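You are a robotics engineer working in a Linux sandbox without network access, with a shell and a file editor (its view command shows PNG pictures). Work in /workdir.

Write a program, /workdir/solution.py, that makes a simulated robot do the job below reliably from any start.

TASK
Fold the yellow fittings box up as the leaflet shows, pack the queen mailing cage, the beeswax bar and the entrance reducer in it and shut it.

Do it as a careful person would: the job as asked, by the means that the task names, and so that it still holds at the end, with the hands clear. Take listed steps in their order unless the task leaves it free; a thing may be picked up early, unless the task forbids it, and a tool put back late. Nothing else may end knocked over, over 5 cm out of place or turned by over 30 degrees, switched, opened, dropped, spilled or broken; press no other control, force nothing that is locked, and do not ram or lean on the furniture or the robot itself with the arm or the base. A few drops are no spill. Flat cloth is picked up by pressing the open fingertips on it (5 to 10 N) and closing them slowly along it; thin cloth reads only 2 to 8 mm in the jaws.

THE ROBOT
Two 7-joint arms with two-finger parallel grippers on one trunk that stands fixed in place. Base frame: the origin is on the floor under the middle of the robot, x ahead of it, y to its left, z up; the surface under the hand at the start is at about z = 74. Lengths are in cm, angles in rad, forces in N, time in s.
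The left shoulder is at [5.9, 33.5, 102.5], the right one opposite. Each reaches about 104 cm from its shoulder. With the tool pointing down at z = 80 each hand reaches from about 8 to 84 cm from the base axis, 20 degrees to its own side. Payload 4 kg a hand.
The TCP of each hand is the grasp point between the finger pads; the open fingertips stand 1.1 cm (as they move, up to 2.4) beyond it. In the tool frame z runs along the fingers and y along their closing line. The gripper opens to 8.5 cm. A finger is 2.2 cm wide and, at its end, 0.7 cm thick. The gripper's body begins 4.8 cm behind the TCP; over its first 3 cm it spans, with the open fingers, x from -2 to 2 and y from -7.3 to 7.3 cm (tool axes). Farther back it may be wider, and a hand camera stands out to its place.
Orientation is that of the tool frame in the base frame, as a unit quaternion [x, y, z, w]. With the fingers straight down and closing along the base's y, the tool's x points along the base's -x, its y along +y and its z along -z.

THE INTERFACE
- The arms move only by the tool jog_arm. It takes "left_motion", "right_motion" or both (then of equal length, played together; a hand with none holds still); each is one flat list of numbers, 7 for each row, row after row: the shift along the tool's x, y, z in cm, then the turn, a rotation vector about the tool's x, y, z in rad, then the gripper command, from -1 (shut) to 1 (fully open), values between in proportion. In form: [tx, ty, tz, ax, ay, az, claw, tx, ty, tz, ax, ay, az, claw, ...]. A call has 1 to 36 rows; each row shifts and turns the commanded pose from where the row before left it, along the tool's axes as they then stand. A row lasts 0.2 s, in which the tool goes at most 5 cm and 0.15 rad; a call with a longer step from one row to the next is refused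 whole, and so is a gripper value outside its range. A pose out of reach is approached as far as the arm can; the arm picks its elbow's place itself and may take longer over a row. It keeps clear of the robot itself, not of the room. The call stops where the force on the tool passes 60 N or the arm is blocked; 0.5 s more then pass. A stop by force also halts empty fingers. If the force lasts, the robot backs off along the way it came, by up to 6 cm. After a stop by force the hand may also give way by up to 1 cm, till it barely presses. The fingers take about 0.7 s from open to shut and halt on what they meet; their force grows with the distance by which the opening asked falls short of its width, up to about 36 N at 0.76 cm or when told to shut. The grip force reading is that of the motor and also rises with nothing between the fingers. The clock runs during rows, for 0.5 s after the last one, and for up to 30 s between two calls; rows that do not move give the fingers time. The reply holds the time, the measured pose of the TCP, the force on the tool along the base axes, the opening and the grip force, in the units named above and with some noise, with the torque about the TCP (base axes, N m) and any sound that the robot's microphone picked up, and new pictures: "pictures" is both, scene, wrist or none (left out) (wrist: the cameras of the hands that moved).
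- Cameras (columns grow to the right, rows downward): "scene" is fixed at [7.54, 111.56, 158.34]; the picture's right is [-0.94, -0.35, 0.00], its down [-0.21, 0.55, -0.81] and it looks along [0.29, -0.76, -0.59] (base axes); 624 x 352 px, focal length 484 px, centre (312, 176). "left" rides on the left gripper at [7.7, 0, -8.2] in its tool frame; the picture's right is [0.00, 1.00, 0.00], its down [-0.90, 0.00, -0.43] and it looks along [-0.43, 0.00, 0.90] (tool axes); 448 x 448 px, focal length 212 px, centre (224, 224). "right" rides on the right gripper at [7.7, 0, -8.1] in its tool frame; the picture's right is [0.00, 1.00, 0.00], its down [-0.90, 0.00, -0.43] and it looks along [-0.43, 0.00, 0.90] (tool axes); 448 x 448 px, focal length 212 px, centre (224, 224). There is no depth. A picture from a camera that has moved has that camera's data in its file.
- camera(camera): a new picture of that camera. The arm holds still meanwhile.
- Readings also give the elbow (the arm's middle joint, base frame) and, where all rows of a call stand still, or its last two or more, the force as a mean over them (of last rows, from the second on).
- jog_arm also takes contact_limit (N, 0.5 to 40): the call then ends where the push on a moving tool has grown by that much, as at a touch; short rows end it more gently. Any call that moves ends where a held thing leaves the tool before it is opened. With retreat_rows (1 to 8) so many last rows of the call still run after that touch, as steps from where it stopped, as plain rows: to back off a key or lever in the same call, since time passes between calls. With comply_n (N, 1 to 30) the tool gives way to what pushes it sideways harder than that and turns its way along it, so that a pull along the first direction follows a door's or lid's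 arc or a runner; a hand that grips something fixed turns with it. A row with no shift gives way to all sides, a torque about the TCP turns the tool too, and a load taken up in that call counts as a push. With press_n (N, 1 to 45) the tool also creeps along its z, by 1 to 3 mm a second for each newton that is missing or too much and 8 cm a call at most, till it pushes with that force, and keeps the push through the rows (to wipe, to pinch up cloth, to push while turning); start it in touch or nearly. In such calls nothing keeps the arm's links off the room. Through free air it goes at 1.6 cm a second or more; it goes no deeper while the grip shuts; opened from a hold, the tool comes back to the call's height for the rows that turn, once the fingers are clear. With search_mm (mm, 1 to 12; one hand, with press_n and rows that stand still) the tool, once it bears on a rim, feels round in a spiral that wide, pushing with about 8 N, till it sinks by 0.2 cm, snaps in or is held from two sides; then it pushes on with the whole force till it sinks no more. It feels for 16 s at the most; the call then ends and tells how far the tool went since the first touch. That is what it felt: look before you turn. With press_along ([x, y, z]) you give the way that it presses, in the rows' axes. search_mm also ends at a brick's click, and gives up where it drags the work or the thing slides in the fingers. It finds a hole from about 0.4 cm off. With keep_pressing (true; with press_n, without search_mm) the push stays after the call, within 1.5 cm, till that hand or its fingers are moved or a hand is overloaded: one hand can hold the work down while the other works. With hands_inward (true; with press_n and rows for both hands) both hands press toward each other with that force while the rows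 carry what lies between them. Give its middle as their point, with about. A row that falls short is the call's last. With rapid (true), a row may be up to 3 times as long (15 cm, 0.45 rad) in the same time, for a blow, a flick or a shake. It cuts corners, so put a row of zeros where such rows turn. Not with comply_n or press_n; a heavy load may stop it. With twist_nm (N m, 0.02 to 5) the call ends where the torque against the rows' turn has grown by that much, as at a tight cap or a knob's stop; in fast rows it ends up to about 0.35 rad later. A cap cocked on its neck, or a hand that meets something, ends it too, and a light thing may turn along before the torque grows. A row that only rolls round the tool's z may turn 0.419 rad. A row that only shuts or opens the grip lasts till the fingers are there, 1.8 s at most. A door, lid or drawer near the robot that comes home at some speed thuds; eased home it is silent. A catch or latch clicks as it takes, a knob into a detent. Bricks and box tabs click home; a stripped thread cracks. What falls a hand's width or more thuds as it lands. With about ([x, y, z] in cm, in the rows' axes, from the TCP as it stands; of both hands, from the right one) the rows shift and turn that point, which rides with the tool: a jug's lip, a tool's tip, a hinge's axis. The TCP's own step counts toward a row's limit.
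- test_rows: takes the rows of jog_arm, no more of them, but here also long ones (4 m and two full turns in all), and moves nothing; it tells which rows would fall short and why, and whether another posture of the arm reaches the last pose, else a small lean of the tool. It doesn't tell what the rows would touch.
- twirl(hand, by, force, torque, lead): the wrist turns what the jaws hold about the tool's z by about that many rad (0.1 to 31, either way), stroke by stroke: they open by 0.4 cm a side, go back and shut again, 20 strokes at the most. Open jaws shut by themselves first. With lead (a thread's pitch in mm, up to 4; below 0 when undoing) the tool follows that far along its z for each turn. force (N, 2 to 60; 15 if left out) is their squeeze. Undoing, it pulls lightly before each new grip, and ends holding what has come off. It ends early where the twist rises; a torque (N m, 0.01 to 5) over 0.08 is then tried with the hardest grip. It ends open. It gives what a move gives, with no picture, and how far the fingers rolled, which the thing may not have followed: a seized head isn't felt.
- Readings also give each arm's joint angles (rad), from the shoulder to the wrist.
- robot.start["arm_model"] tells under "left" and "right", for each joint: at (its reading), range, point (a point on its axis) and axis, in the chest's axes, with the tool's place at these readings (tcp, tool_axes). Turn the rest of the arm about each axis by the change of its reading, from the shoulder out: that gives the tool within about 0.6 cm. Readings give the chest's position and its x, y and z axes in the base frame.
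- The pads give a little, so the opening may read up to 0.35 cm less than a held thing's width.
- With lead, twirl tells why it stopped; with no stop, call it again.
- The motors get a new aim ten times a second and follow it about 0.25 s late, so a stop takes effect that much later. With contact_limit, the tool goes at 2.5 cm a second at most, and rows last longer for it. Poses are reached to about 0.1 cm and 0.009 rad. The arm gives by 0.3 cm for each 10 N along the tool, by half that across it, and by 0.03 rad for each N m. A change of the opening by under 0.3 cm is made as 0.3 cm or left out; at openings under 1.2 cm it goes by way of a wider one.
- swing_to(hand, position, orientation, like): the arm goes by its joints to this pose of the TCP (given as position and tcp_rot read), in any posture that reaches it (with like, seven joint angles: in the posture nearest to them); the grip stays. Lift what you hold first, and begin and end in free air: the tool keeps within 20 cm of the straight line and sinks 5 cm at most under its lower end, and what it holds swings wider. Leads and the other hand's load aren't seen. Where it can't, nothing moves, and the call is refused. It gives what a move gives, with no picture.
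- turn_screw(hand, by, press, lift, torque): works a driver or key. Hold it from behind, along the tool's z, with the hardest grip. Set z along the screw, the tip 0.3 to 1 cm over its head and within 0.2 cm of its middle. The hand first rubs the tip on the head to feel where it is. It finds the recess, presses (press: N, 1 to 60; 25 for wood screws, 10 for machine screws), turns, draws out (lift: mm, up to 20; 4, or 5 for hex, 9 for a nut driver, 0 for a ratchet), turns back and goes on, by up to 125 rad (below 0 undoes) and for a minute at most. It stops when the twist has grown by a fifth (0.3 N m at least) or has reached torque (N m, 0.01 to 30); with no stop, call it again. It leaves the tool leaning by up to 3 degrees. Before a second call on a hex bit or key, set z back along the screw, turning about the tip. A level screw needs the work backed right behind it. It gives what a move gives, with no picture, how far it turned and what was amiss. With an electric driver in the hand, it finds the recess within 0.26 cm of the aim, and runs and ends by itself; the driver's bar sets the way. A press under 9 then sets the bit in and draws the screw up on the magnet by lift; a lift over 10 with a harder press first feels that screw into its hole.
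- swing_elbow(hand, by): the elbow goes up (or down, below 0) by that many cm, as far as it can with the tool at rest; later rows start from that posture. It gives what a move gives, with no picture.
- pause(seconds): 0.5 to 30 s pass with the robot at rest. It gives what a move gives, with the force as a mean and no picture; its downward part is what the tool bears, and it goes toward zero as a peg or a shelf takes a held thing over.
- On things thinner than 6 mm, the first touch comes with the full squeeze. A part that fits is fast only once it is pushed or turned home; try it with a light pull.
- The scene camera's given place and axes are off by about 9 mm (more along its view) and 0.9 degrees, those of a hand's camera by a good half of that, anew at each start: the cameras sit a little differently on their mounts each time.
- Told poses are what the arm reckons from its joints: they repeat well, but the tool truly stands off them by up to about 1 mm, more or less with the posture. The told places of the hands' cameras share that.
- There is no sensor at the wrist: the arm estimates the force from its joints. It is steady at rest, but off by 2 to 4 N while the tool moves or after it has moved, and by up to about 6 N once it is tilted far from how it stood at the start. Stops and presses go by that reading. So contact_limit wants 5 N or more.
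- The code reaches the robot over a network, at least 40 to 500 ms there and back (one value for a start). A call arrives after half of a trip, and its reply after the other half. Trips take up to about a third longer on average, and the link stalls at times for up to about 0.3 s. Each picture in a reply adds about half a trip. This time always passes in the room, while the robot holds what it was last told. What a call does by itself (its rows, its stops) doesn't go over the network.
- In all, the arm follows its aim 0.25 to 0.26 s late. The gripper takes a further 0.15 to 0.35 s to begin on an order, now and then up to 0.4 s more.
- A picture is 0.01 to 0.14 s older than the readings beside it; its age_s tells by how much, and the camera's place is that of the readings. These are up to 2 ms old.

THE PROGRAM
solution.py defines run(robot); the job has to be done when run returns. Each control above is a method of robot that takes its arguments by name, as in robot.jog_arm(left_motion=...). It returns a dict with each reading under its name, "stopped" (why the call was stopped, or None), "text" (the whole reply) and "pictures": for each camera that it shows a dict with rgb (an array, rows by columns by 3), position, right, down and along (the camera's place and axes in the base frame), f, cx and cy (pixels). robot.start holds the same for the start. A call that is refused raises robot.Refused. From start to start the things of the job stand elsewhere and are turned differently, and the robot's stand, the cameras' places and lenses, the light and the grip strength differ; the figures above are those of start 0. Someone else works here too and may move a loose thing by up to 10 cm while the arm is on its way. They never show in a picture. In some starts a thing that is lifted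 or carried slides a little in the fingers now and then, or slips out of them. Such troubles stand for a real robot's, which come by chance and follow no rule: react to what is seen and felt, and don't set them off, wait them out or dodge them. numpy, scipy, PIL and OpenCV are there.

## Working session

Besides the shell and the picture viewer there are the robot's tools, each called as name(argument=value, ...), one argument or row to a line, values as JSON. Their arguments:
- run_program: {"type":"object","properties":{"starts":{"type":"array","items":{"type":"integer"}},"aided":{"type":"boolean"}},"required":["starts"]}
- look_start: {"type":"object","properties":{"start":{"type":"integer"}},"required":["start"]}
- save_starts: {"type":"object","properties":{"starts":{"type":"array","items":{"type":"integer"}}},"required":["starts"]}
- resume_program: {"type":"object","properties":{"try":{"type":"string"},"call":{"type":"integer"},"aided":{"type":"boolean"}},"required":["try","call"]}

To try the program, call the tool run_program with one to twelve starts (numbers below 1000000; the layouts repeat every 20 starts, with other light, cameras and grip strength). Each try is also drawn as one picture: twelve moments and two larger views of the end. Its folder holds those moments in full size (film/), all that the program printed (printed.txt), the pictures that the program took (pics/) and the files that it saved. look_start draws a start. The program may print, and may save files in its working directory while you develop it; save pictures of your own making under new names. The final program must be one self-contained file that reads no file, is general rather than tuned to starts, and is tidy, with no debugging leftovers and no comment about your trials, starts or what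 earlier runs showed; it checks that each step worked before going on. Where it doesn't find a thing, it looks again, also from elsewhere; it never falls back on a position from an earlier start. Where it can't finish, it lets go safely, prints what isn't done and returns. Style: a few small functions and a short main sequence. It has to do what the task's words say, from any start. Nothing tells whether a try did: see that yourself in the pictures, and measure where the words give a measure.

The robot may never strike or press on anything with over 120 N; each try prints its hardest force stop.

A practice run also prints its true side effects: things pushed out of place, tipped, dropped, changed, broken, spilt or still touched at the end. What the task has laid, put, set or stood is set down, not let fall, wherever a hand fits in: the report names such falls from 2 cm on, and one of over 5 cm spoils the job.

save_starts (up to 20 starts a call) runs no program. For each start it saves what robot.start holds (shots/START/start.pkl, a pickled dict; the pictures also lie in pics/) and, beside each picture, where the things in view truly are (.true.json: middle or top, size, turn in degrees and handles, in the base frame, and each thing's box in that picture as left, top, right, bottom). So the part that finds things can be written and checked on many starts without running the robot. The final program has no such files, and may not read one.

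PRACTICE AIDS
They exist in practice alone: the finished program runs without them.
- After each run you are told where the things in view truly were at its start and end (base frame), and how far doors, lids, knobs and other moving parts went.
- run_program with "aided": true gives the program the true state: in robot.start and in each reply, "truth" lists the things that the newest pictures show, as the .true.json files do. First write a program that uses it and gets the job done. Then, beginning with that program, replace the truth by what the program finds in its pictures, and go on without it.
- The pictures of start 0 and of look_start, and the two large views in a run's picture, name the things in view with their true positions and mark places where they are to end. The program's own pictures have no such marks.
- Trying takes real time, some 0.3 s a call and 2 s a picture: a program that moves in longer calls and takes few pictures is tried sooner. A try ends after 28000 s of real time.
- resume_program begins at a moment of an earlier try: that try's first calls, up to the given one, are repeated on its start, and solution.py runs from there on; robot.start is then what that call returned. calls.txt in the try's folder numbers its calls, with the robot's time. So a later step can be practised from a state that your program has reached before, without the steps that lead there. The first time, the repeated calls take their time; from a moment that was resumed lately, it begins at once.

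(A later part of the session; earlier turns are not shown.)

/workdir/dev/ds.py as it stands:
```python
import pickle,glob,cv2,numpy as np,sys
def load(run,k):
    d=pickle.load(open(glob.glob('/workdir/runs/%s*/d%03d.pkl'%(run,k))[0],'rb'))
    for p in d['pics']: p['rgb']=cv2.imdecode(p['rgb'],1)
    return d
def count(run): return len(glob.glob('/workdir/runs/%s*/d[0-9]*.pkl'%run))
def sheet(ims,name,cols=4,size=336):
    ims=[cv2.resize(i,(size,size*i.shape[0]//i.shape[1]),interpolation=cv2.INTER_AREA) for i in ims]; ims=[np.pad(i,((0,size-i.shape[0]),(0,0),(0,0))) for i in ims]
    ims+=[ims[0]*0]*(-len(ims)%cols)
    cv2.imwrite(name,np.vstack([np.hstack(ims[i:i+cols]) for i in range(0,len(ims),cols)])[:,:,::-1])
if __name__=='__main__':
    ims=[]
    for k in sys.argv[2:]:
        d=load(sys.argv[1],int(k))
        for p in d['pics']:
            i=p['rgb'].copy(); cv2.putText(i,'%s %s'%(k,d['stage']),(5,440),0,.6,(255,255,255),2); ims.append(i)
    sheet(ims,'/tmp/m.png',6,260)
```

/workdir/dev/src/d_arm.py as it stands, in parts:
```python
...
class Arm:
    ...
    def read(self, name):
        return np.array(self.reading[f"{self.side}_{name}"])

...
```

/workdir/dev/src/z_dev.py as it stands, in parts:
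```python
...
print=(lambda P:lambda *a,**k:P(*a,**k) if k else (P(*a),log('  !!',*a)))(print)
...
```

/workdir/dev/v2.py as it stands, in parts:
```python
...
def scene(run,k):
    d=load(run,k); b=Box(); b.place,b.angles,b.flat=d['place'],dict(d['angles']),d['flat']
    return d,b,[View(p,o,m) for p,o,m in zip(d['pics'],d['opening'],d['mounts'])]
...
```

```bash
cd /workdir && cat dev/src/g_rest.py dev/src/h_main.py dev/src/z_dev.py
```

```text
# ---------------------------------------------------------------- carrying the things

def look_around(job):
    """Views of the table and of the box from the right hand, one after the other."""
    arm = job.right
    x, y, _ = job.box.place
    for tip, lean in (((44, -8, 17), 0), ((54, -9, 17), -15), ((x + 3, y - 6, 17), 0), ((38, -18, 17), 0),
                      ((54, -20, 17), -15), ((x - 12, y - 8, 20), 0), ((x + 10, y - 8, 20), -10)):
        arm.travel(arm.over(tip, 0, (lean, 0), 8.5), 17)
        yield arm.view()


def grasp_pose(arm, place, z, opening):
    """Across a thing that lies at place, with the camera on the robot's side."""
    yaw = (place[2] + 125) % 180 - 125
    return arm.over((*place[:2], z), yaw, opening=opening)


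def pick_up(job, thing):
    arm, kind, place = job.right, thing.kind, thing.place
    for _ in range(4):
        aimed = place
        arm.travel(grasp_pose(arm, aimed, 8, kind.width + 2.5), 9)
        places = [seen.place for seen in job.unpacked(arm.view(), kind)]
        if not places:
            raise Trouble("the thing is no longer where it was")
        place = min(places, key=lambda seen: np.linalg.norm((seen - aimed)[:2]))
        if np.linalg.norm((place - aimed)[:2]) < 1.5:
            break
    else:
        raise Trouble("the thing keeps moving")
    yaw = arm.aim[3] + (place[2] - aimed[2] + 90) % 180 - 90
    arm.move([arm.over((*place[:2], 6), yaw, opening=kind.width + 2.5)])
    if arm.move([arm.shifted((0, 0, -5.45))], step=0.5, contact_limit=8):
        raise Trouble("a finger came down on something beside the thing")
    if not any(arm.grip(size - 0.6) > size - 0.4 for size in (kind.width, kind.height, 1.0)):
        raise Trouble("the thing is not between the fingers")
    arm.carrying = True


def set_down(arm, pose_at):
    if arm.read("grip_width") < arm.aim[6] + 0.2:
        raise Trouble("the thing slipped out of the fingers")
    if not arm.move([pose_at(2)], step=1, contact_limit=8):
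        arm.touch(pose_at(-0.2))
    if arm.height() > 1.5:
        arm.rise(7)
        raise Trouble("the thing came down on something else")
    arm.carrying = False
    arm.grip(arm.aim[6] + 1.5)
    arm.rise(9)


def pack(job, kind, lane):
    """Lay the palest thing of a kind that is not yet packed lengthwise in its lane of the box."""
    arm, things = job.right, []
    for view in look_around(job):
        things = max(things, job.unpacked(view, kind), key=len)
        if len(things) >= (2 if kind is BAR and not job.filled else 1):
            break
    if not things:
        raise Trouble("the thing is not to be seen")
    pick_up(job, things[0])
    opening, clear = arm.aim[6], 4 if in_frame(arm.aim[:2], job.box.place)[1] < -15 else 7

    def pose_at(z, v=0.2):
        return arm.at((lane, v, z), -90, opening=opening)

    hover(job, arm, lambda z: pose_at(z, -16), clear)
    arm.travel(pose_at(7), 7)
    set_down(arm, pose_at)
    job.filled.append(lane)
    return True


# ---------------------------------------------------------------- making room

def in_frame(points, place):
    return (points - place[:2]) @ turn(z=place[2])[:2, :2]


def find_blank(job):
    if job.box.find([job.left.view(), job.right.view()]) > 0.5:
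        return True
    job.left.travel(job.left.over((*np.random.uniform([40, 10], [52, 28]), 30), 0, opening=8.5), 24)
    return False


def calibrate(job, arm, stations):
    """Look at the blank from several sides, and fit the camera's true place along with the blank's."""
    views = []
    for u, v, z, yaw in stations:
        arm.travel(arm.at((u, v, z), yaw, opening=8.5), 12)
        views.append(arm.view())

    def solids(values):
        for view in views:
            view.mount = values[3:]
        return job.box.solids(values[:3])

    values = fit(views, solids, [*job.box.place, *arm.mount], np.array([9, 9, 9, *[0.6] * 6]), (4, 4, 4, 2, 1, 1))
    if any(found < 0.6 * expected for expected, found in (agreement([view], solids(values)) for view in views)):
        job.box.find(views[-1:])
        raise Trouble("the views of the blank do not agree")
    job.box.place, arm.mount = values[:3], values[3:]
    return values[:3]


def survey(job):
    """Learn the cameras' true places, and choose a work place that leaves room before the leaflet."""
    left, right = job.left, job.right
    for arm in (left, right):
        arm.travel(arm.over((*arm.aim[:2], 24), 0, opening=8.5), 24)
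    place = calibrate(job, left, ((4, 6, 20, 0), (4, 24, 16, 0), (0, 17, 4, 90), (-4, 10, 14, 180)))
    left.travel(left.over((46, 34, 22), 90, opening=8.5), 18)
    grid = table_grid(range(42, 64), range(18, 43))
    blocked = (~free_table([left.view()], job.box, grid)).sum(axis=1) > 1
    job.work_place = np.array([max(np.append(grid[blocked, 0, 0], 63).min() - 19, 36), 20, 0])
    left.travel(left.over((42, job.box.place[1] + 32, 22), 90), 22)
    gap = calibrate(job, right, ((4, -16, 16, 0), (4, 0, 20, 0), (0, -12, 4, -90), (-4, -6, 14, -180))) - place
    if np.linalg.norm(gap[:2]) > 0.7:
        return False
    right.offset[:2] += gap[:2]
    right.aim, job.box.place = right.measured(), place
    return True


def in_the_way(job, points, margin):
    """Which points the blank passes on its way to the work place, or the hand that folds it there."""
    passed = np.zeros(points.shape[:-1], bool)
    for share in np.linspace(0, 1, 12):
        spots = in_frame(points[..., :2], job.box.place + share * (job.work_place - job.box.place))
        passed |= (abs(spots[..., 0]) < 14 + margin) & (spots[..., 1] > -18 - margin - 3 * (share == 1))
    return passed


def clear_away(job):
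    """Move a thing that lies on the blank or in its way to the freest spot of the table."""
    views, arm = list(itertools.islice(look_around(job), 4)), job.right
    for view, kind in itertools.product(views, (BAR, REDUCER)):
        for thing in job.unpacked(view, kind):
            x, y, heading = thing.place
            if in_the_way(job, [x, y] + kind.length * np.outer([-0.5, 0, 0.5], [cos(heading), sin(heading)]), 2).any():
                grid = table_grid(range(26, 72), range(-40, 10))
                free = free_table(views, job.box, grid) & ~in_the_way(job, grid, 2)
                room = cv2.distanceTransform(np.pad(np.uint8(free), 1), cv2.DIST_L2, 5)[1:-1, 1:-1]
                room[(abs(grid[..., 0] - 48) > 13) | (grid[..., 1] < -28)] = 0
                spot = *grid.reshape(-1, 3)[room.argmax(), :2], 0
                pick_up(job, thing)
                arm.travel(grasp_pose(arm, spot, 4, arm.aim[6]), 4)
                set_down(arm, lambda z: grasp_pose(arm, spot, z, arm.aim[6]))
                return False
    return True


def slide_blank(job):
    """Draw the blank to the work place with the fingertips of both hands."""
    box, spots = job.box, {job.left: (3, 22), job.right: (-2, -2)}

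    def poses(z):
        return {arm: arm.at((*spot, z), 90 * arm.sign, opening=3) for arm, spot in spots.items()}

    job.left.travel(poses(11)[job.left])
    hover(job, job.right, lambda z: poses(z)[job.right])
    if np.all(np.abs(job.work_place - box.place) < [1.0, 1.5, 3.5]):
        job.overview()
        return True
    for arm in spots:
        arm.travel(poses(1.5)[arm])
        arm.touch(poses(-0.5)[arm])
    start, ways, missing = box.place, [], job.work_place - box.place
    for share in np.linspace(0, 1, 30):
        box.place = start + share * (missing + np.clip(missing, [-1.5, -2, -6], [1.5, 2, 6]))  # the fingers slip
        ways.append(poses(0))
    box.place = job.work_place
    motions = {arm.side + "_motion": as_motion(ways[0][arm], [way[arm] for way in ways[:1] * 5 + ways]) for arm in spots}
    reading = job.robot.jog_arm(**motions, press_n=15)
    for arm in spots:
        arm.reading = reading
        arm.aim = arm.measured()
    for arm in spots:
        arm.rise(11)
    return False


# ---------------------------------------------------------------- the job

class Job:
    def __init__(self, robot):
        self.robot, self.box, self.views, self.work_place, self.filled = robot, Box(), [], None, []
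        self.left, self.right = Arm(robot, "left", self.box), Arm(robot, "right", self.box)

    def look(self):
        self.views = [self.left.view(), self.right.view()]
        self.box.follow(self.views)

    def measure(self, *panels):
        return self.box.measure(self.views, *panels)

    def unpacked(self, view, kind):
        """The things of a kind in a view, but for those that have been laid in the box."""
        return [thing for thing in find_things(view, kind, self.box)
                if all(np.linalg.norm(in_frame(thing.place[:2], self.box.place) - [lane, 0]) > 3 for lane in self.filled)]

    def overview(self, expected=()):
        """Take both hands off the box and look at it from above, expecting these new angles."""
        if self.right.height() < 4 and self.right.aim[6] < 1.3:
            self.right.grip(3.5)
        self.left.rise(22)
        self.right.rise(11)
        for arm, v in ((self.right, -14), (self.left, 21))[::1 if self.right.aim[1] > self.box.place[1] + 8 else -1]:
            arm.travel(arm.at((6, v, 22), 0, opening=8.5), 22)
        self.box.angles.update(expected)
        self.box.flat = "floor"
        self.look()

    def carry_out(self, tries, step, *details):
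        """Repeat a step till its own check is passed; after a trouble, let go and begin it anew."""
        trouble = None
        for _ in range(tries):
            try:
                if trouble and self.work_place is not None:
                    self.overview()
                trouble = None
                if step(self, *details):
                    return True
            except (Trouble, self.robot.Refused) as error:
                trouble = error
                print(f"{step.__name__}: {trouble}")
                self.let_go()
        return False

    def let_go(self):
        for arm in (self.left, self.right):
            try:
                arm.let_go()
            except (Trouble, self.robot.Refused) as error:
                print(f"letting go: {error}")


STEPS = [
    ("find the blank", 4, find_blank),
    ("survey the table", 3, survey),
    ("clear the blank's way", 10, clear_away),
    ("slide the blank to the work place", 10, slide_blank),
    ("fold up the near side", 4, fold_side, NEAR),
    ("fold up the far side", 4, fold_side, FAR),
    ("fold in the front ears", 4, fold_front_ears),
    ("roll the front wall over and seat its tabs", 4, fold_front),
    ("fold in the back ears", 4, fold_back_ears),
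    ("raise the back wall", 3, raise_back),
    ("lay the lid back", 3, lay_lid_back),
    ("crease the flap", 3, crease, "flap", (0, 26.75), (0, 1), 270, 108),
    ("crease the far wing", 3, crease, "far wing", (8.2, 20.3), (1, 0), 180, 170),
    ("crease the near wing", 3, crease, "near wing", (-8.2, 20.3), (-1, 0), 0, 170),
    ("stand the lid up", 3, raise_back),
    ("pack the queen mailing cage", 8, pack, BAR, -4.6),
    ("pack the beeswax bar", 8, pack, BAR, 4.6),
    ("pack the entrance reducer", 8, pack, REDUCER, 0.0),
    ("shut the lid", 3, shut_lid)]


def run(robot):
    job = Job(robot)
    for number, (_, *step) in enumerate(STEPS):
        if not job.carry_out(*step):
            job.let_go()
            print("Not done: " + "; ".join(name for name, *_ in STEPS[number:]))
            return
    print("The box is folded, packed and shut.")


import pickle, time, sys, traceback
np.set_printoptions(precision=2, suppress=True, linewidth=200)
def log(*a):
    with open('log.txt','a') as f: print(*a,file=f)
print=(lambda P:lambda *a,**k:P(*a,**k) if k else (P(*a),log('  !!',*a)))(print)
TRUE={'left side':'near side','right side':'far side','left front ear':'near front ear','right front ear':'far front ear','left back ear':'near back ear','right back ear':'far back ear','front wall':'front wall','wall top':'wall top','inner wall':'inner wall','back wall':'back wall','lid':'lid','lid flap':'flap','left lid wing':'near wing','right lid wing':'far wing'}
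def short(n): return ''.join(w[0] for w in n.split()).upper() if ' ' in n else n.upper()[:3]
def true_state(truths):
    T={}
    for t in truths: T[t['name'].replace('yellow fittings box','').strip() or 'box']=t
    A=[];B=[]
    for n,q in (('box',(0,0)),('back wall',(0,7.65)),('front wall',(0,-7.65)),('left side',(-8.65,0)),('right side',(8.65,0))):
        if n in T: A.append(q); B.append(T[n]['centre' if n=='box' else 'pivot'][:2])
    place=None
    if len(A)>2:
        A=np.array(A,float);B=np.array(B); a=A-A.mean(0); c=B-B.mean(0); yaw=np.degrees(np.arctan2((a[:,0]*c[:,1]-a[:,1]*c[:,0]).sum(),(a*c).sum()))
        place=np.array([*(B.mean(0)-turn(z=yaw)[:2,:2]@A.mean(0)),yaw])
    return place,{TRUE[n]:T[n]['now'] for n in T if n in TRUE},T
class Spy:
    def __init__(s,robot): s._r=robot; s.start=robot.start; s.Refused=robot.Refused; s.n=0; s.truth={}; s.fresh=[]; s.elbow=99; s.t=0; s.k=0
    def __getattr__(s,name):
        def call(**k):
            verbose=VERBOSE and VERBOSE[0] in JOB.stage
            if verbose and name=='jog_arm': k['pictures']='both'
            r=getattr(s._r,name)(**k); s.n+=1; s.t=r.get('time_s',s.t); box=JOB.box
            for t in r.get('truth') or []: s.truth[t['name']]=t; s.fresh.append(t)
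            if name=='jog_arm' and box.place is not None:
                h='left' if 'left_motion' in k else 'right'; Q=Rotation.from_quat(r[h+'_tcp_rot']).as_matrix(); B=turn(z=box.place[2])
                tip=B.T@(r[h+'_position']+Q[:,2]*finger_length(r[h+'_grip_width'])-[*box.place[:2],74])
                line='%d %s %s tip %s F %s w %.2f %s'%(s.n,sys._getframe(2).f_code.co_name,h[0],tip,np.round(B.T@r[h+'_force']),r[h+'_grip_width'],'touch' if r['stopped'] else '')
                if verbose:
                    p,a,_=true_state(r.get('truth') or []); log('     ',line,'' if p is None else B[:2,:2].T@(p-box.place)[:2],' '.join('%s=%.0f'%(short(n),v) for n,v in a.items() if n in VERBOSE))
                with open('moves.txt','a') as f: print(line,r[h+'_elbow'],r[h+'_joint angles'],file=f)
                s.elbow=min(s.elbow,r['right_elbow'][1]+38)
                if r['stopped'] and 'as was asked' not in r['stopped'] and 'held thing' not in r['stopped']: log('   %d STOP'%s.n,r['stopped'][:200])
                if 'heard' in r['text']: log('   %d'%s.n,re.search('heard.*',r['text'])[0])
            return r
        return call
def wrap(owner,name):
    def deco(f):
        old=owner[name] if isinstance(owner,dict) else getattr(owner,name); new=lambda *a,**k:f(old,*a,**k)
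        owner.__setitem__(name,new) if isinstance(owner,dict) else setattr(owner,name,new)
    return deco
def dump(kind,views,**k):
    R=JOB.robot; R.k+=1; b=JOB.box
    pickle.dump(dict(kind=kind,stage=JOB.stage,pics=[{**v.picture,'rgb':cv2.imencode('.png',v.picture['rgb'])[1]} for v in views],opening=[v.opening for v in views],mounts=[v.mount for v in views],truth=R.fresh,known=dict(R.truth),place=b.place,angles=dict(b.angles),flat=b.flat,n=R.n,**k),open('d%03d.pkl'%R.k,'wb'))
@wrap(View,'__init__')
def _(old,s,p,o,*a): old(s,p,o,*a); s.opening=o
@wrap(Box,'settle')
def _(old,s,*a,**k): q=old(s,*a,**k); s.q=q if len(a)>1 else max(q,getattr(s,'q',0)); return q
@wrap(Box,'find')
def _(old,s,views): q=old(s,views); log('   wide search',s.place,'q %.2f'%q); return q
@wrap(Box,'follow')
def _(old,s,views):
    R=JOB.robot; dump('look',views); was=s.place; s.q=0
    try: old(s,views)
    finally:
        P=true_state(R.fresh)[0]; e=np.zeros(3) if P is None or s.flat=='lid' else s.place-P; JOB.err.append(e)
        if (abs(e)>[.3,.3,.8]).any() or s.q<.5: log('  %d look%d'%(R.n,R.k),s.place,'moved',s.place-was,'err',e,'q %.2f'%s.q)
@wrap(Job,'look')
def _(old,s): s.robot.fresh=[]; old(s)
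@wrap(Box,'measure')
def _(old,s,views,*panels):
    R=JOB.robot; r=old(s,views,*panels); A=true_state(R.fresh)[1]
    JOB.line+=' '+','.join('%s=%.0f'%(short(p),s.angles[p])+('/%.0f'%A[p] if p in A else '') for p in panels)+'(%d q%.2f)'%(R.k,s.q); return r
@wrap(globals(),'find_things')
def _(old,view,kind,box):
    ts=old(view,kind,box); K=JOB.robot.truth
    if not hasattr(view,'dumped'): dump('find',[view]); view.dumped=JOB.robot.k
    JOB.line+=' %d:'%view.dumped
    for t in ts:
        e,n=min([(np.hypot(*(t.place[:2]-K[n]['centre'][:2])),n) for n in K if n[:3] in ('que','bee','ent')] or [(99,'?')])
        JOB.line+=n[0]+('%.1f'%e if e<1 else '!%.0f,%.0f'%tuple(t.place[:2]))
    return ts
@wrap(globals(),'fit')
def _(old,views,*a):
    x=old(views,*a)
    if len(views)>2: dump('survey',views); P=true_state(JOB.robot.fresh)[0]; log('   calib',x[:3],'err',None if P is None else x[:3]-P,x[3:],[round(float(f/e),2) for e,f in (agreement([v],a[0](x)) for v in views)])
    return x
def run(robot):
    global JOB
    job=JOB=Job(Spy(robot)); R=job.robot; job.err=[np.zeros(3)]; job.stage=''; on=FIRST is None
    if not on:
        st=pickle.loads(STATE); job.box.place,job.box.angles,job.left.mount,job.right.mount,job.work_place,job.filled,job.right.offset=st; job.right.aim=job.right.measured()
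    for name,tries,step,*details in STEPS:
        on|=FIRST is not None and FIRST in name
        if not on: continue
        pickle.dump((job.box.place,job.box.angles,job.left.mount,job.right.mount,job.work_place,job.filled,job.right.offset),open('state_%d.pk'%R.n,'wb'))
        def traced(j,*d):
            j.line=''; j.stage=name; n=R.n; r='TROUBLE'; R.elbow=99
            try: r=step(j,*d); return r
            finally: log('%d %s:%s%s%s'%(n,name[:22],j.line,'' if r is not False and r!='TROUBLE' and r else ' => %s'%r,' ELBOW %.0f'%R.elbow if R.elbow<-3 else ''))
        traced.__name__=step.__name__; job.stage=name
        if not job.carry_out(tries,traced,*details): job.let_go(); log('FAILED',name); break
        if step is survey: log('   work',job.work_place,job.right.offset)
        if LAST and LAST in name: break
    else: log('DONE')
    log('t %.0f'%R.t,'rms',np.sqrt(np.mean(np.square(job.err),0)))
```

```bash
cd /workdir && cat dev/v2.py && python3 -c "
import json,glob
for k in range(20):
    seen={}
    for f in glob.glob(f'shots/{k}/pics/*.true.json'):
        d=json.load(open(f))
        d=d if isinstance(d,list) else d.get('things',d)
        for t in d: seen[t['name']]=t
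    print(k,[(n,[round(x) for x in t.get('centre',t.get('top',[]))], t.get('size'), t.get('turn')) for n,t in seen.items() if 'centre' in t and not n.startswith('yellow fittings box ') and n[:3] not in ('que','bee','ent')])
"

```

```text
import sys,time; sys.path.insert(0,'/workdir/dev')
from ds import *
DEBUG=[]
for f in ('a_head','b_model','c_box'): exec(open('/workdir/dev/src/%s.py'%f).read())
np.set_printoptions(precision=2, suppress=True, linewidth=200)
def scene(run,k):
    d=load(run,k); b=Box(); b.place,b.angles,b.flat=d['place'],dict(d['angles']),d['flat']
    return d,b,[View(p,o,m) for p,o,m in zip(d['pics'],d['opening'],d['mounts'])]
def overlay(v,solids,z=2):
    im=cv2.resize(v.picture['rgb'],None,fx=z,fy=z,interpolation=cv2.INTER_CUBIC)
    for faces,n,_ in solids:
        front=int(n@(v.camera()[0]-faces[0].mean(0))>0)
        cv2.polylines(im,[np.int32(16*(z*(v.project(faces[front])+.5)-.5))],True,(0,0,255),1,cv2.LINE_AA,4)
    im[cv2.resize(v.clear,None,fx=z,fy=z)<.5]//=2
    return im
def masks(run,ks,size=300):
    ims=[]
    for k in ks:
        d,b,V=scene(run,k); v=V[-1]; ims.append(v.picture['rgb'])
        for t in THINGS: ims.append(np.uint8(np.dstack([255*THINGS[t]['mask'](v,b)*v.clear]*3)))
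    sheet(ims,'/tmp/m.png',4,size)
def masks(run,ks,size=300):
    ims=[]
    for k in ks:
        d,b,V=scene(run,k); v=V[-1]; ims.append(v.picture['rgb']); ims.append(np.uint8(np.dstack([255*bar_mask(v,v.paint(b.solids())[::2,::2])*v.clear]*3)))
    sheet(ims,'/tmp/m.png',6,size)
def finds(run,ks=None,quiet=True):
    for k in ks or range(1,count(run)+1):
        d,b,V=scene(run,k)
        if d['kind']!='find': continue
        v=V[0]; K={n[0]:t for n,t in d['known'].items() if n[:3] in ('que','bee','ent')}; line=''; bad=False; got=set()
        for kind in (BAR,REDUCER):
            DEBUG.clear(); ts=find_things(v,kind,b); order=''
            for sc,sh,p,sp in DEBUG:
                e,n=min((np.hypot(*(p[:2]-K[n]['centre'][:2])),n) for n in K); ok=[t for t in ts if t.place is p]
                line+=' %s%s(%.1f %.2f+%.2f s%.2f%s)'%(n if e<1.5 else '?%.0f,%.0f'%tuple(p[:2]),'' if ok else '-',e,sc,sh,sp,' w%.2f'%ok[0].warmth if ok else '')
                bad|=bool(ok) and e>1.0 or not ok and e>1.5 and sc+sh>1.8 and sp>.65
                if ok: got.add(n)
            w={min((np.hypot(*(t.place[:2]-K[n]['centre'][:2])),n) for n in K)[1]:t.warmth for t in ts}
            if 'q' in w and 'b' in w and w['q']>w['b']: bad=True; line+=' SWAP'
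        for n in K:
            c=np.array(K[n]['centre']); px=v.project(c)
            if n not in got and (px>35).all() and (px<413).all() and np.abs(c-v.picture['position'])[:2].max()<25 and cv2.erode(v.clear,np.ones((51,51)))[int(px[1]),int(px[0])]: bad=True; line+=' MISS '+n
        if bad or not quiet: print(run[4:],k,line)
src=open('/workdir/dev/src/z_dev.py').read(); exec(src[src.index('TRUE='):src.index('class Spy')])
def truth_of(d):
    p,a,_=true_state(d['truth']); return p,{**d['angles'],**a}
def errs(run,ks=None):
    """place error of each view alone, with true angles"""
    for k in ks or range(3,count(run)+1):
        d,b,V=scene(run,k)
        if d['kind']!='look' or d['flat']!='floor': continue
        P,A=truth_of(d)
        if P is None: continue
        out=''
        for v in V:
            x=fit([v],lambda t:box_solids(t,A),P,np.array([1,1,2.])); e,f=agreement([v],box_solids(x,A)); R=np.array(v.picture['right'])
            out+='  %s q%.2f yaw %4.0f z %2.0f'%(' '.join('%5.2f'%t for t in x-P),f/e,np.degrees(np.arctan2(-R[0],R[1])),v.picture['position'][2]-74)
        print('%2d %-12s'%(k,d['stage'][-12:]),out)
0 [('yellow fittings box', [42, 15, 74], [17.3, 15.3, 0.3], None)]
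1 [('yellow fittings box', [38, 11, 74], [17.3, 15.3, 0.3], None), ('fittings box leaflet', [74, 23, 87], [42.0, 19.3, 26.5], None)]
2 [('yellow fittings box', [47, 26, 74], [17.3, 15.3, 0.3], None), ('fittings box leaflet', [80, 40, 87], [42.0, 19.3, 26.5], None)]
3 [('yellow fittings box', [59, 3, 74], [17.3, 15.3, 0.3], None)]
4 [('yellow fittings box', [47, 16, 74], [17.3, 15.3, 0.3], None), ('fittings box leaflet', [75, 35, 87], [42.0, 19.3, 26.5], None)]
5 [('yellow fittings box', [41, 17, 74], [17.3, 15.3, 0.3], None), ('fittings box leaflet', [70, 17, 87], [42.0, 19.3, 26.5], None)]
6 [('yellow fittings box', [42, 21, 74], [17.3, 15.3, 0.3], None), ('fittings box leaflet', [76, 13, 87], [42.0, 19.3, 26.5], None)]
7 [('yellow fittings box', [53, 13, 74], [17.3, 15.3, 0.3], None)]
8 [('yellow fittings box', [42, 8, 74], [17.3, 15.3, 0.3], None)]
9 [('yellow fittings box', [44, 22, 74], [17.3, 15.3, 0.3], None), ('fittings box leaflet', [78, 40, 87], [42.0, 19.3, 26.5], None)]
10 [('yellow fittings box', [53, 2, 74], [17.3, 15.3, 0.3], None)]
11 [('yellow fittings box', [44, 11, 74], [17.3, 15.3, 0.3], None)]
12 [('yellow fittings box', [38, 18, 74], [17.3, 15.3, 0.3], None), ('fittings box leaflet', [68, 35, 87], [42.0, 19.3, 26.5], None)]
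13 [('yellow fittings box', [42, 14, 74], [17.3, 15.3, 0.3], None), ('fittings box leaflet', [74, 30, 87], [42.0, 19.3, 26.5], None)]
14 [('yellow fittings box', [43, 18, 74], [17.3, 15.3, 0.3], None), ('fittings box leaflet', [82, 25, 87], [42.0, 19.3, 26.5], None)]
15 [('yellow fittings box', [48, 9, 74], [17.3, 15.3, 0.3], None), ('fittings box leaflet', [80, 16, 87], [42.0, 19.3, 26.5], None)]
16 [('yellow fittings box', [36, 20, 74], [17.3, 15.3, 0.3], None), ('fittings box leaflet', [67, 27, 87], [42.0, 19.3, 26.5], None)]
17 [('yellow fittings box', [57, 9, 74], [17.3, 15.3, 0.3], None)]
18 [('yellow fittings box', [45, 12, 74], [17.3, 15.3, 0.3], None), ('fittings box leaflet', [73, 37, 87], [42.0, 19.3, 26.5], None)]
19 [('yellow fittings box', [43, 14, 74], [17.3, 15.3, 0.3], None)]
```

```bash
cd /workdir && cat dev/ds.py | head -40; python3 - <<'E'
import cv2,numpy as np,glob
ims=[]
for k in range(20):
    f=glob.glob(f'/workdir/shots/{k}/pics/*scene.png')[0]
    im=cv2.imread(f); cv2.putText(im,str(k),(5,25),0,0.9,(0,0,255),2); ims.append(im)
for j in range(2):
    cv2.imwrite(f'/tmp/s{j}.png',np.vstack([np.hstack((ims+ims)[j*12+r*3:j*12+r*3+3]) for r in range(4 if j==0 else 3)]))
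E
```

```text
import pickle,glob,cv2,numpy as np,sys
def load(run,k):
    d=pickle.load(open(glob.glob('/workdir/runs/%s*/d%03d.pkl'%(run,k))[0],'rb'))
    for p in d['pics']: p['rgb']=cv2.imdecode(p['rgb'],1)
    return d
def count(run): return len(glob.glob('/workdir/runs/%s*/d[0-9]*.pkl'%run))
def sheet(ims,name,cols=4,size=336):
    ims=[cv2.resize(i,(size,size*i.shape[0]//i.shape[1]),interpolation=cv2.INTER_AREA) for i in ims]; ims=[np.pad(i,((0,size-i.shape[0]),(0,0),(0,0))) for i in ims]
    ims+=[ims[0]*0]*(-len(ims)%cols)
    cv2.imwrite(name,np.vstack([np.hstack(ims[i:i+cols]) for i in range(0,len(ims),cols)])[:,:,::-1])
if __name__=='__main__':
    ims=[]
    for k in sys.argv[2:]:
        d=load(sys.argv[1],int(k))
        for p in d['pics']:
            i=p['rgb'].copy(); cv2.putText(i,'%s %s'%(k,d['stage']),(5,440),0,.6,(255,255,255),2); ims.append(i)
    sheet(ims,'/tmp/m.png',6,260)
```

View /tmp/s0.png

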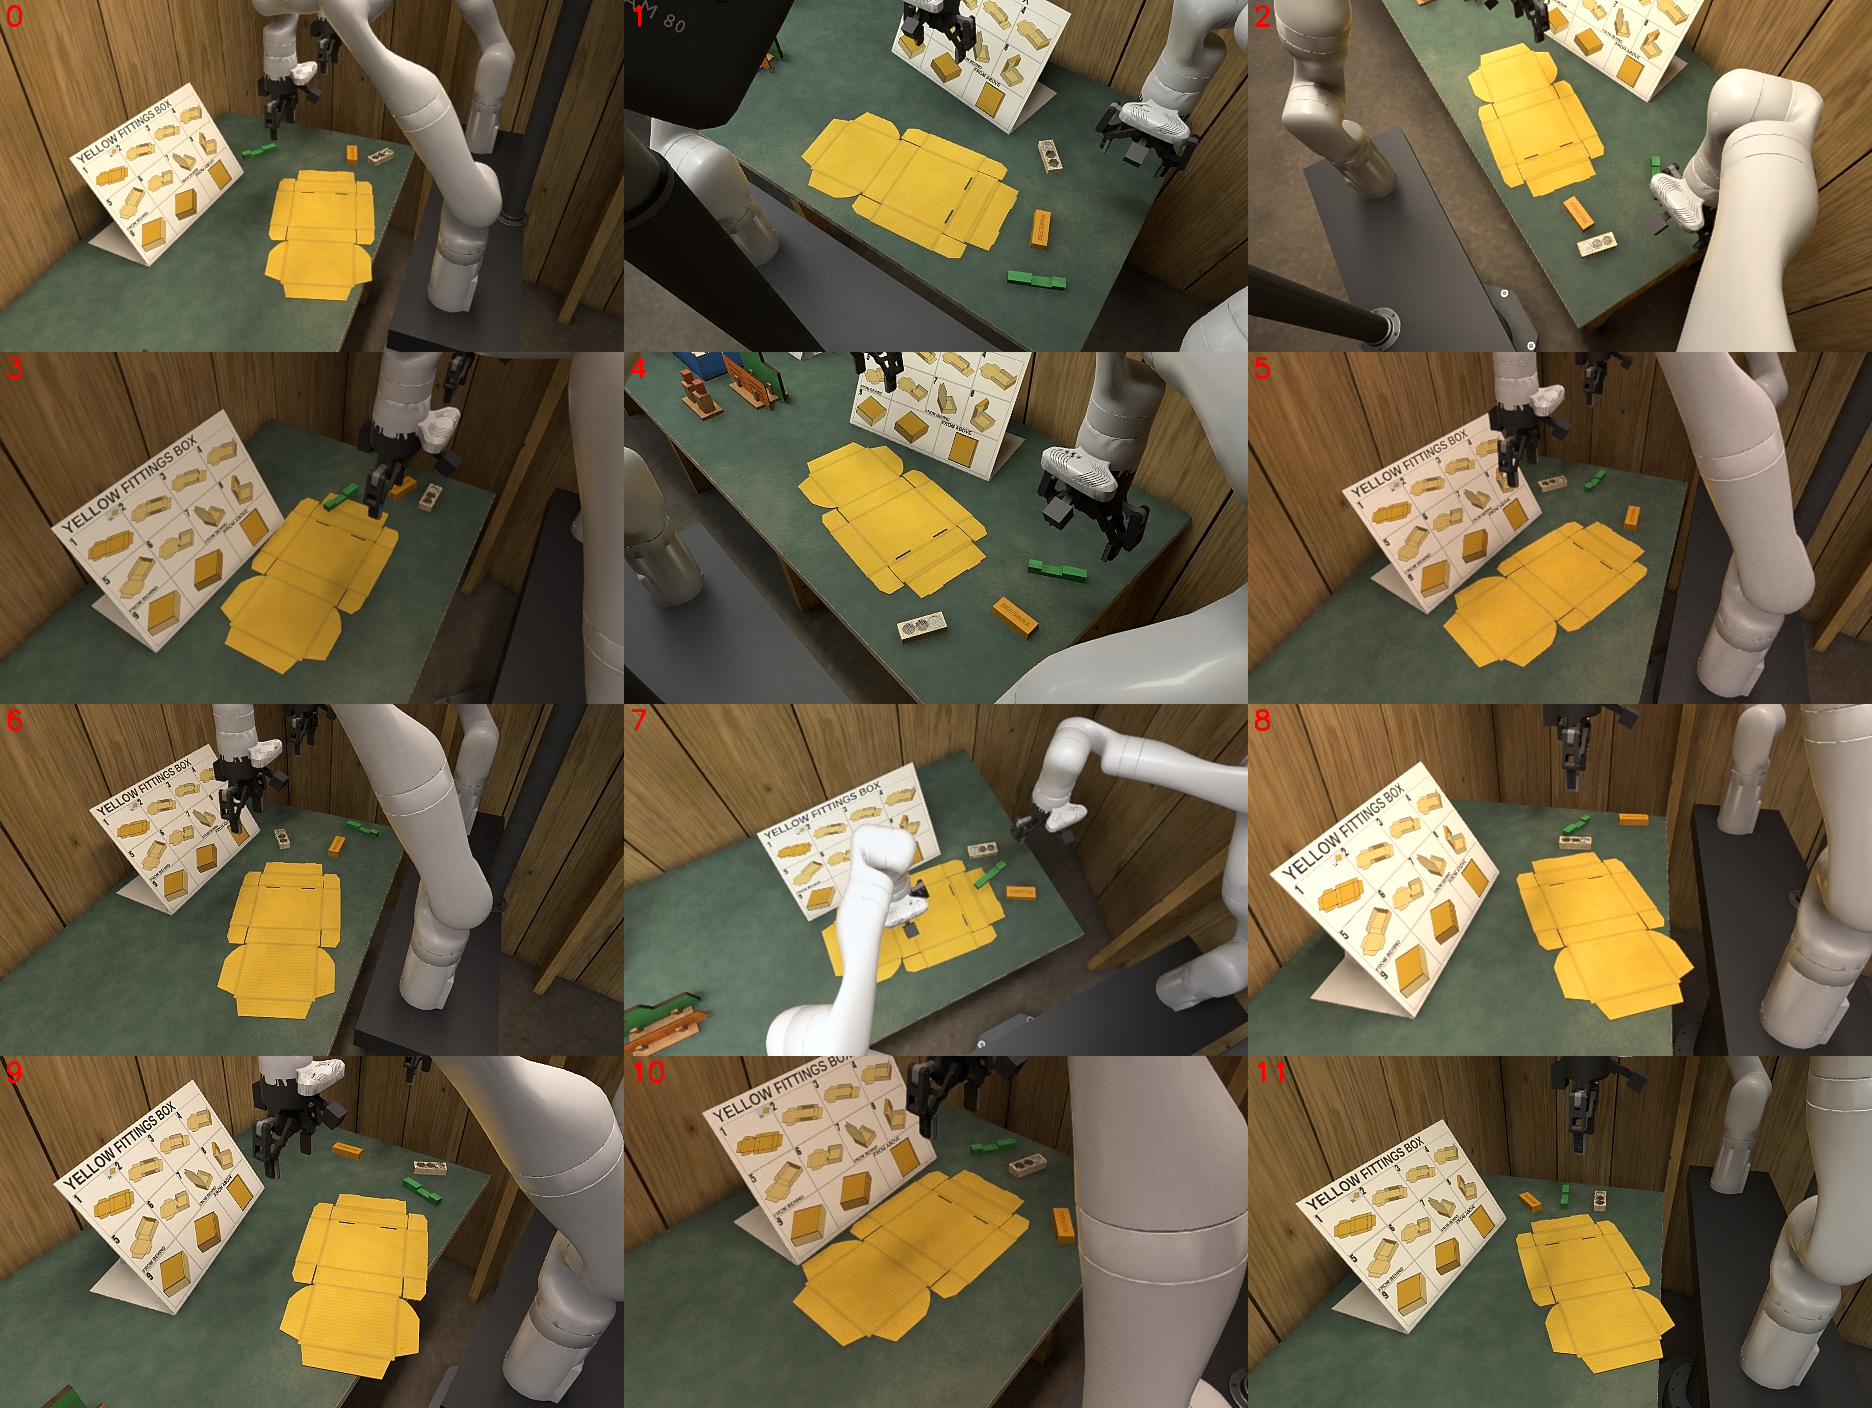

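View /tmp/s1.png

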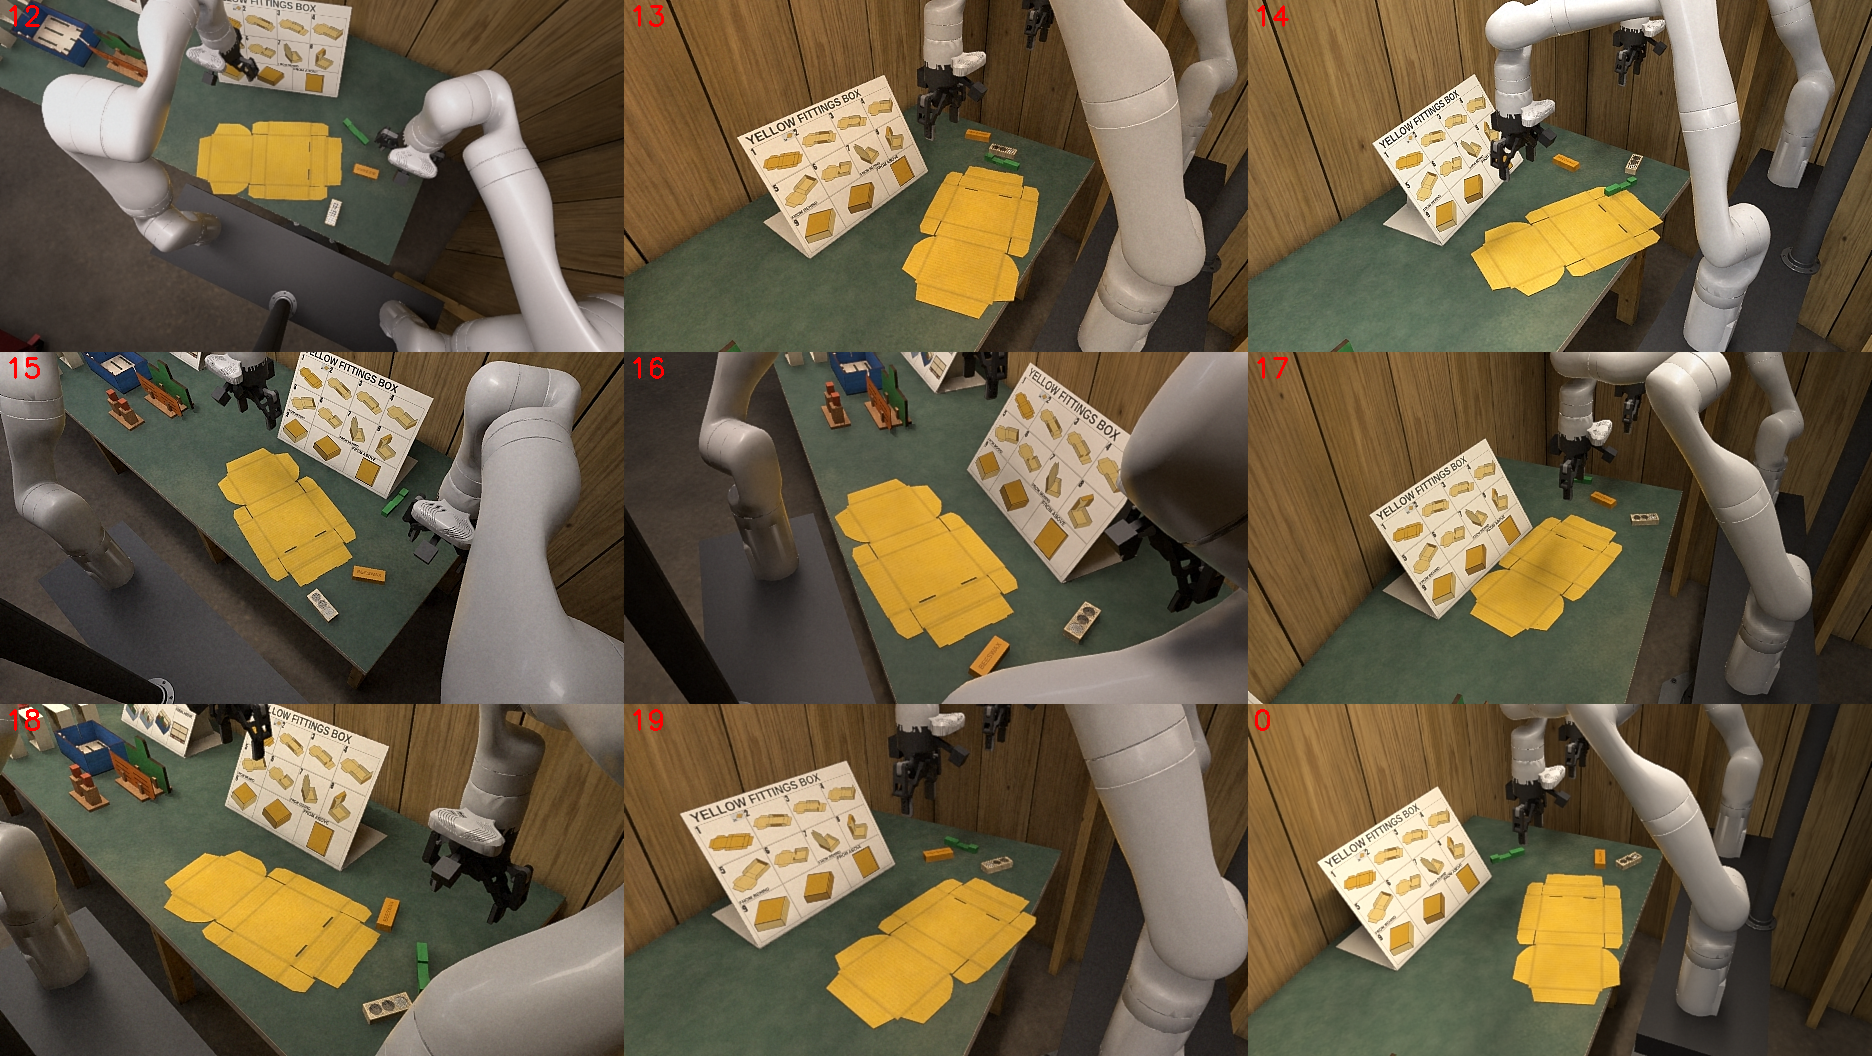

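```bash
cd /workdir && ls runs/052_start1/pics | head -40; python3 - <<'E'
exec(open('/workdir/dev/v2.py').read())
for r in ('052_start1','052_start4','052_start5','052_start0','050_start12'):
    d=load(r,count(r))
    for n,t in d['known'].items():
        if not n.startswith('yellow') and n[:3] not in ('que','bee','ent'): print(r,n,{k:v for k,v in t.items() if k not in('name','box')})
E
```

```text
000_left.json
000_left.png
000_right.json
000_right.png
000_scene.json
000_scene.png
001_left.json
001_left.png
002_right.json
002_right.png
010_left.json
010_left.png
012_left.json
012_left.png
017_left.json
017_left.png
021_left.json
021_left.png
025_left.json
025_left.png
029_right.json
029_right.png
031_right.json
031_right.png
036_right.json
036_right.png
043_right.json
043_right.png
049_right.json
049_right.png
052_right.json
052_right.png
054_right.json
054_right.png
056_right.json
056_right.png
063_left.json
063_left.png
064_right.json
064_right.png
052_start1 fittings box leaflet {'centre': [73.9, 23.1, 87.3], 'size': [42.0, 19.3, 26.5], 'yaw': -101.0, 'tilt': 0, 'foot_top_z': [74.0, 100.5]}
052_start1 follower board {'centre': [49.2, 76.5, 81.7], 'size': [21.6, 1.0, 13.5], 'yaw': -92.0, 'tilt': 0, 'foot_top_z': [75.0, 88.5]}
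052_start1 slotted separator {'centre': [44.4, 76.9, 80.3], 'size': [23.6, 0.3, 7.4], 'yaw': -96.0, 'tilt': 15, 'foot_top_z': [73.7, 86.9]}
052_start1 board rack {'centre': [46.6, 79.0, 76.1], 'size': [16.0, 10.0, 4.2], 'yaw': -94.0, 'tilt': 0, 'foot_top_z': [74.0, 78.2]}
052_start4 fittings box leaflet {'centre': [75.2, 34.6, 87.3], 'size': [42.0, 19.3, 26.5], 'yaw': -77.0, 'tilt': 0, 'foot_top_z': [74.0, 100.5]}
052_start5 fittings box leaflet {'centre': [70.2, 17.3, 87.3], 'size': [42.0, 19.3, 26.5], 'yaw': -103.0, 'tilt': 0, 'foot_top_z': [74.0, 100.5]}
052_start5 follower board {'centre': [49.0, 78.5, 81.7], 'size': [21.6, 1.0, 13.5], 'yaw': -90.0, 'tilt': 0, 'foot_top_z': [75.0, 88.5]}
052_start5 slotted separator {'centre': [44.0, 78.5, 78.7], 'size': [23.6, 0.3, 7.4], 'yaw': -90.0, 'tilt': 0, 'foot_top_z': [75.0, 82.4]}
052_start5 wedge {'centre': [31.7, 79.0, 79.1], 'size': [2.4, 2.0, 8.2], 'yaw': -90.0, 'tilt': 0, 'foot_top_z': [75.0, 83.2]}
052_start0 fittings box leaflet {'centre': [80.8, 27.5, 87.3], 'size': [42.0, 19.3, 26.5], 'yaw': -94.0, 'tilt': 0, 'foot_top_z': [74.0, 100.5]}
052_start0 slotted separator {'centre': [49.0, 83.5, 78.7], 'size': [23.6, 0.3, 7.4], 'yaw': -90.0, 'tilt': 0, 'foot_top_z': [75.0, 82.4]}
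050_start12 fittings box leaflet {'centre': [68.3, 35.0, 87.3], 'size': [42.0, 19.3, 26.5], 'yaw': -74.0, 'tilt': 0, 'foot_top_z': [74.0, 100.5]}
```

```bash
cd /workdir && python3 - <<'E'
import cv2,numpy as np,glob,json
ims=[]
for r in ('052_start1','052_start5','052_start0','052_start4','050_start12','051_start2','051_start3'):
    for f in sorted(glob.glob(f'runs/{r}/pics/0[0-4]*_left.json')):
        j=json.load(open(f))
        if abs(j['position'][0]-46)<1 and abs(j['position'][1]-26.3)<1 and j['position'][2]>100:
            im=cv2.imread(f[:-4]+'png'); cv2.putText(im,r,(5,25),0,.7,(0,0,255),2); ims.append(im); print(f,j['position'])
ims+=[ims[0]*0]*(-len(ims)%4)
cv2.imwrite('/tmp/m.png',np.vstack([np.hstack(ims[i:i+4]) for i in range(0,len(ims),4)]))
E
```

```text
runs/052_start1/pics/025_left.json [46.07, 26.31, 105.13]
runs/052_start5/pics/031_left.json [45.98, 26.29, 105.18]
runs/052_start0/pics/028_left.json [45.96, 26.22, 105.24]
runs/052_start4/pics/031_left.json [46.05, 26.36, 105.27]
runs/050_start12/pics/022_left.json [46.11, 26.34, 105.03]
runs/051_start2/pics/037_left.json [46.02, 26.32, 105.15]
runs/051_start3/pics/034_left.json [45.88, 26.28, 105.21]
```

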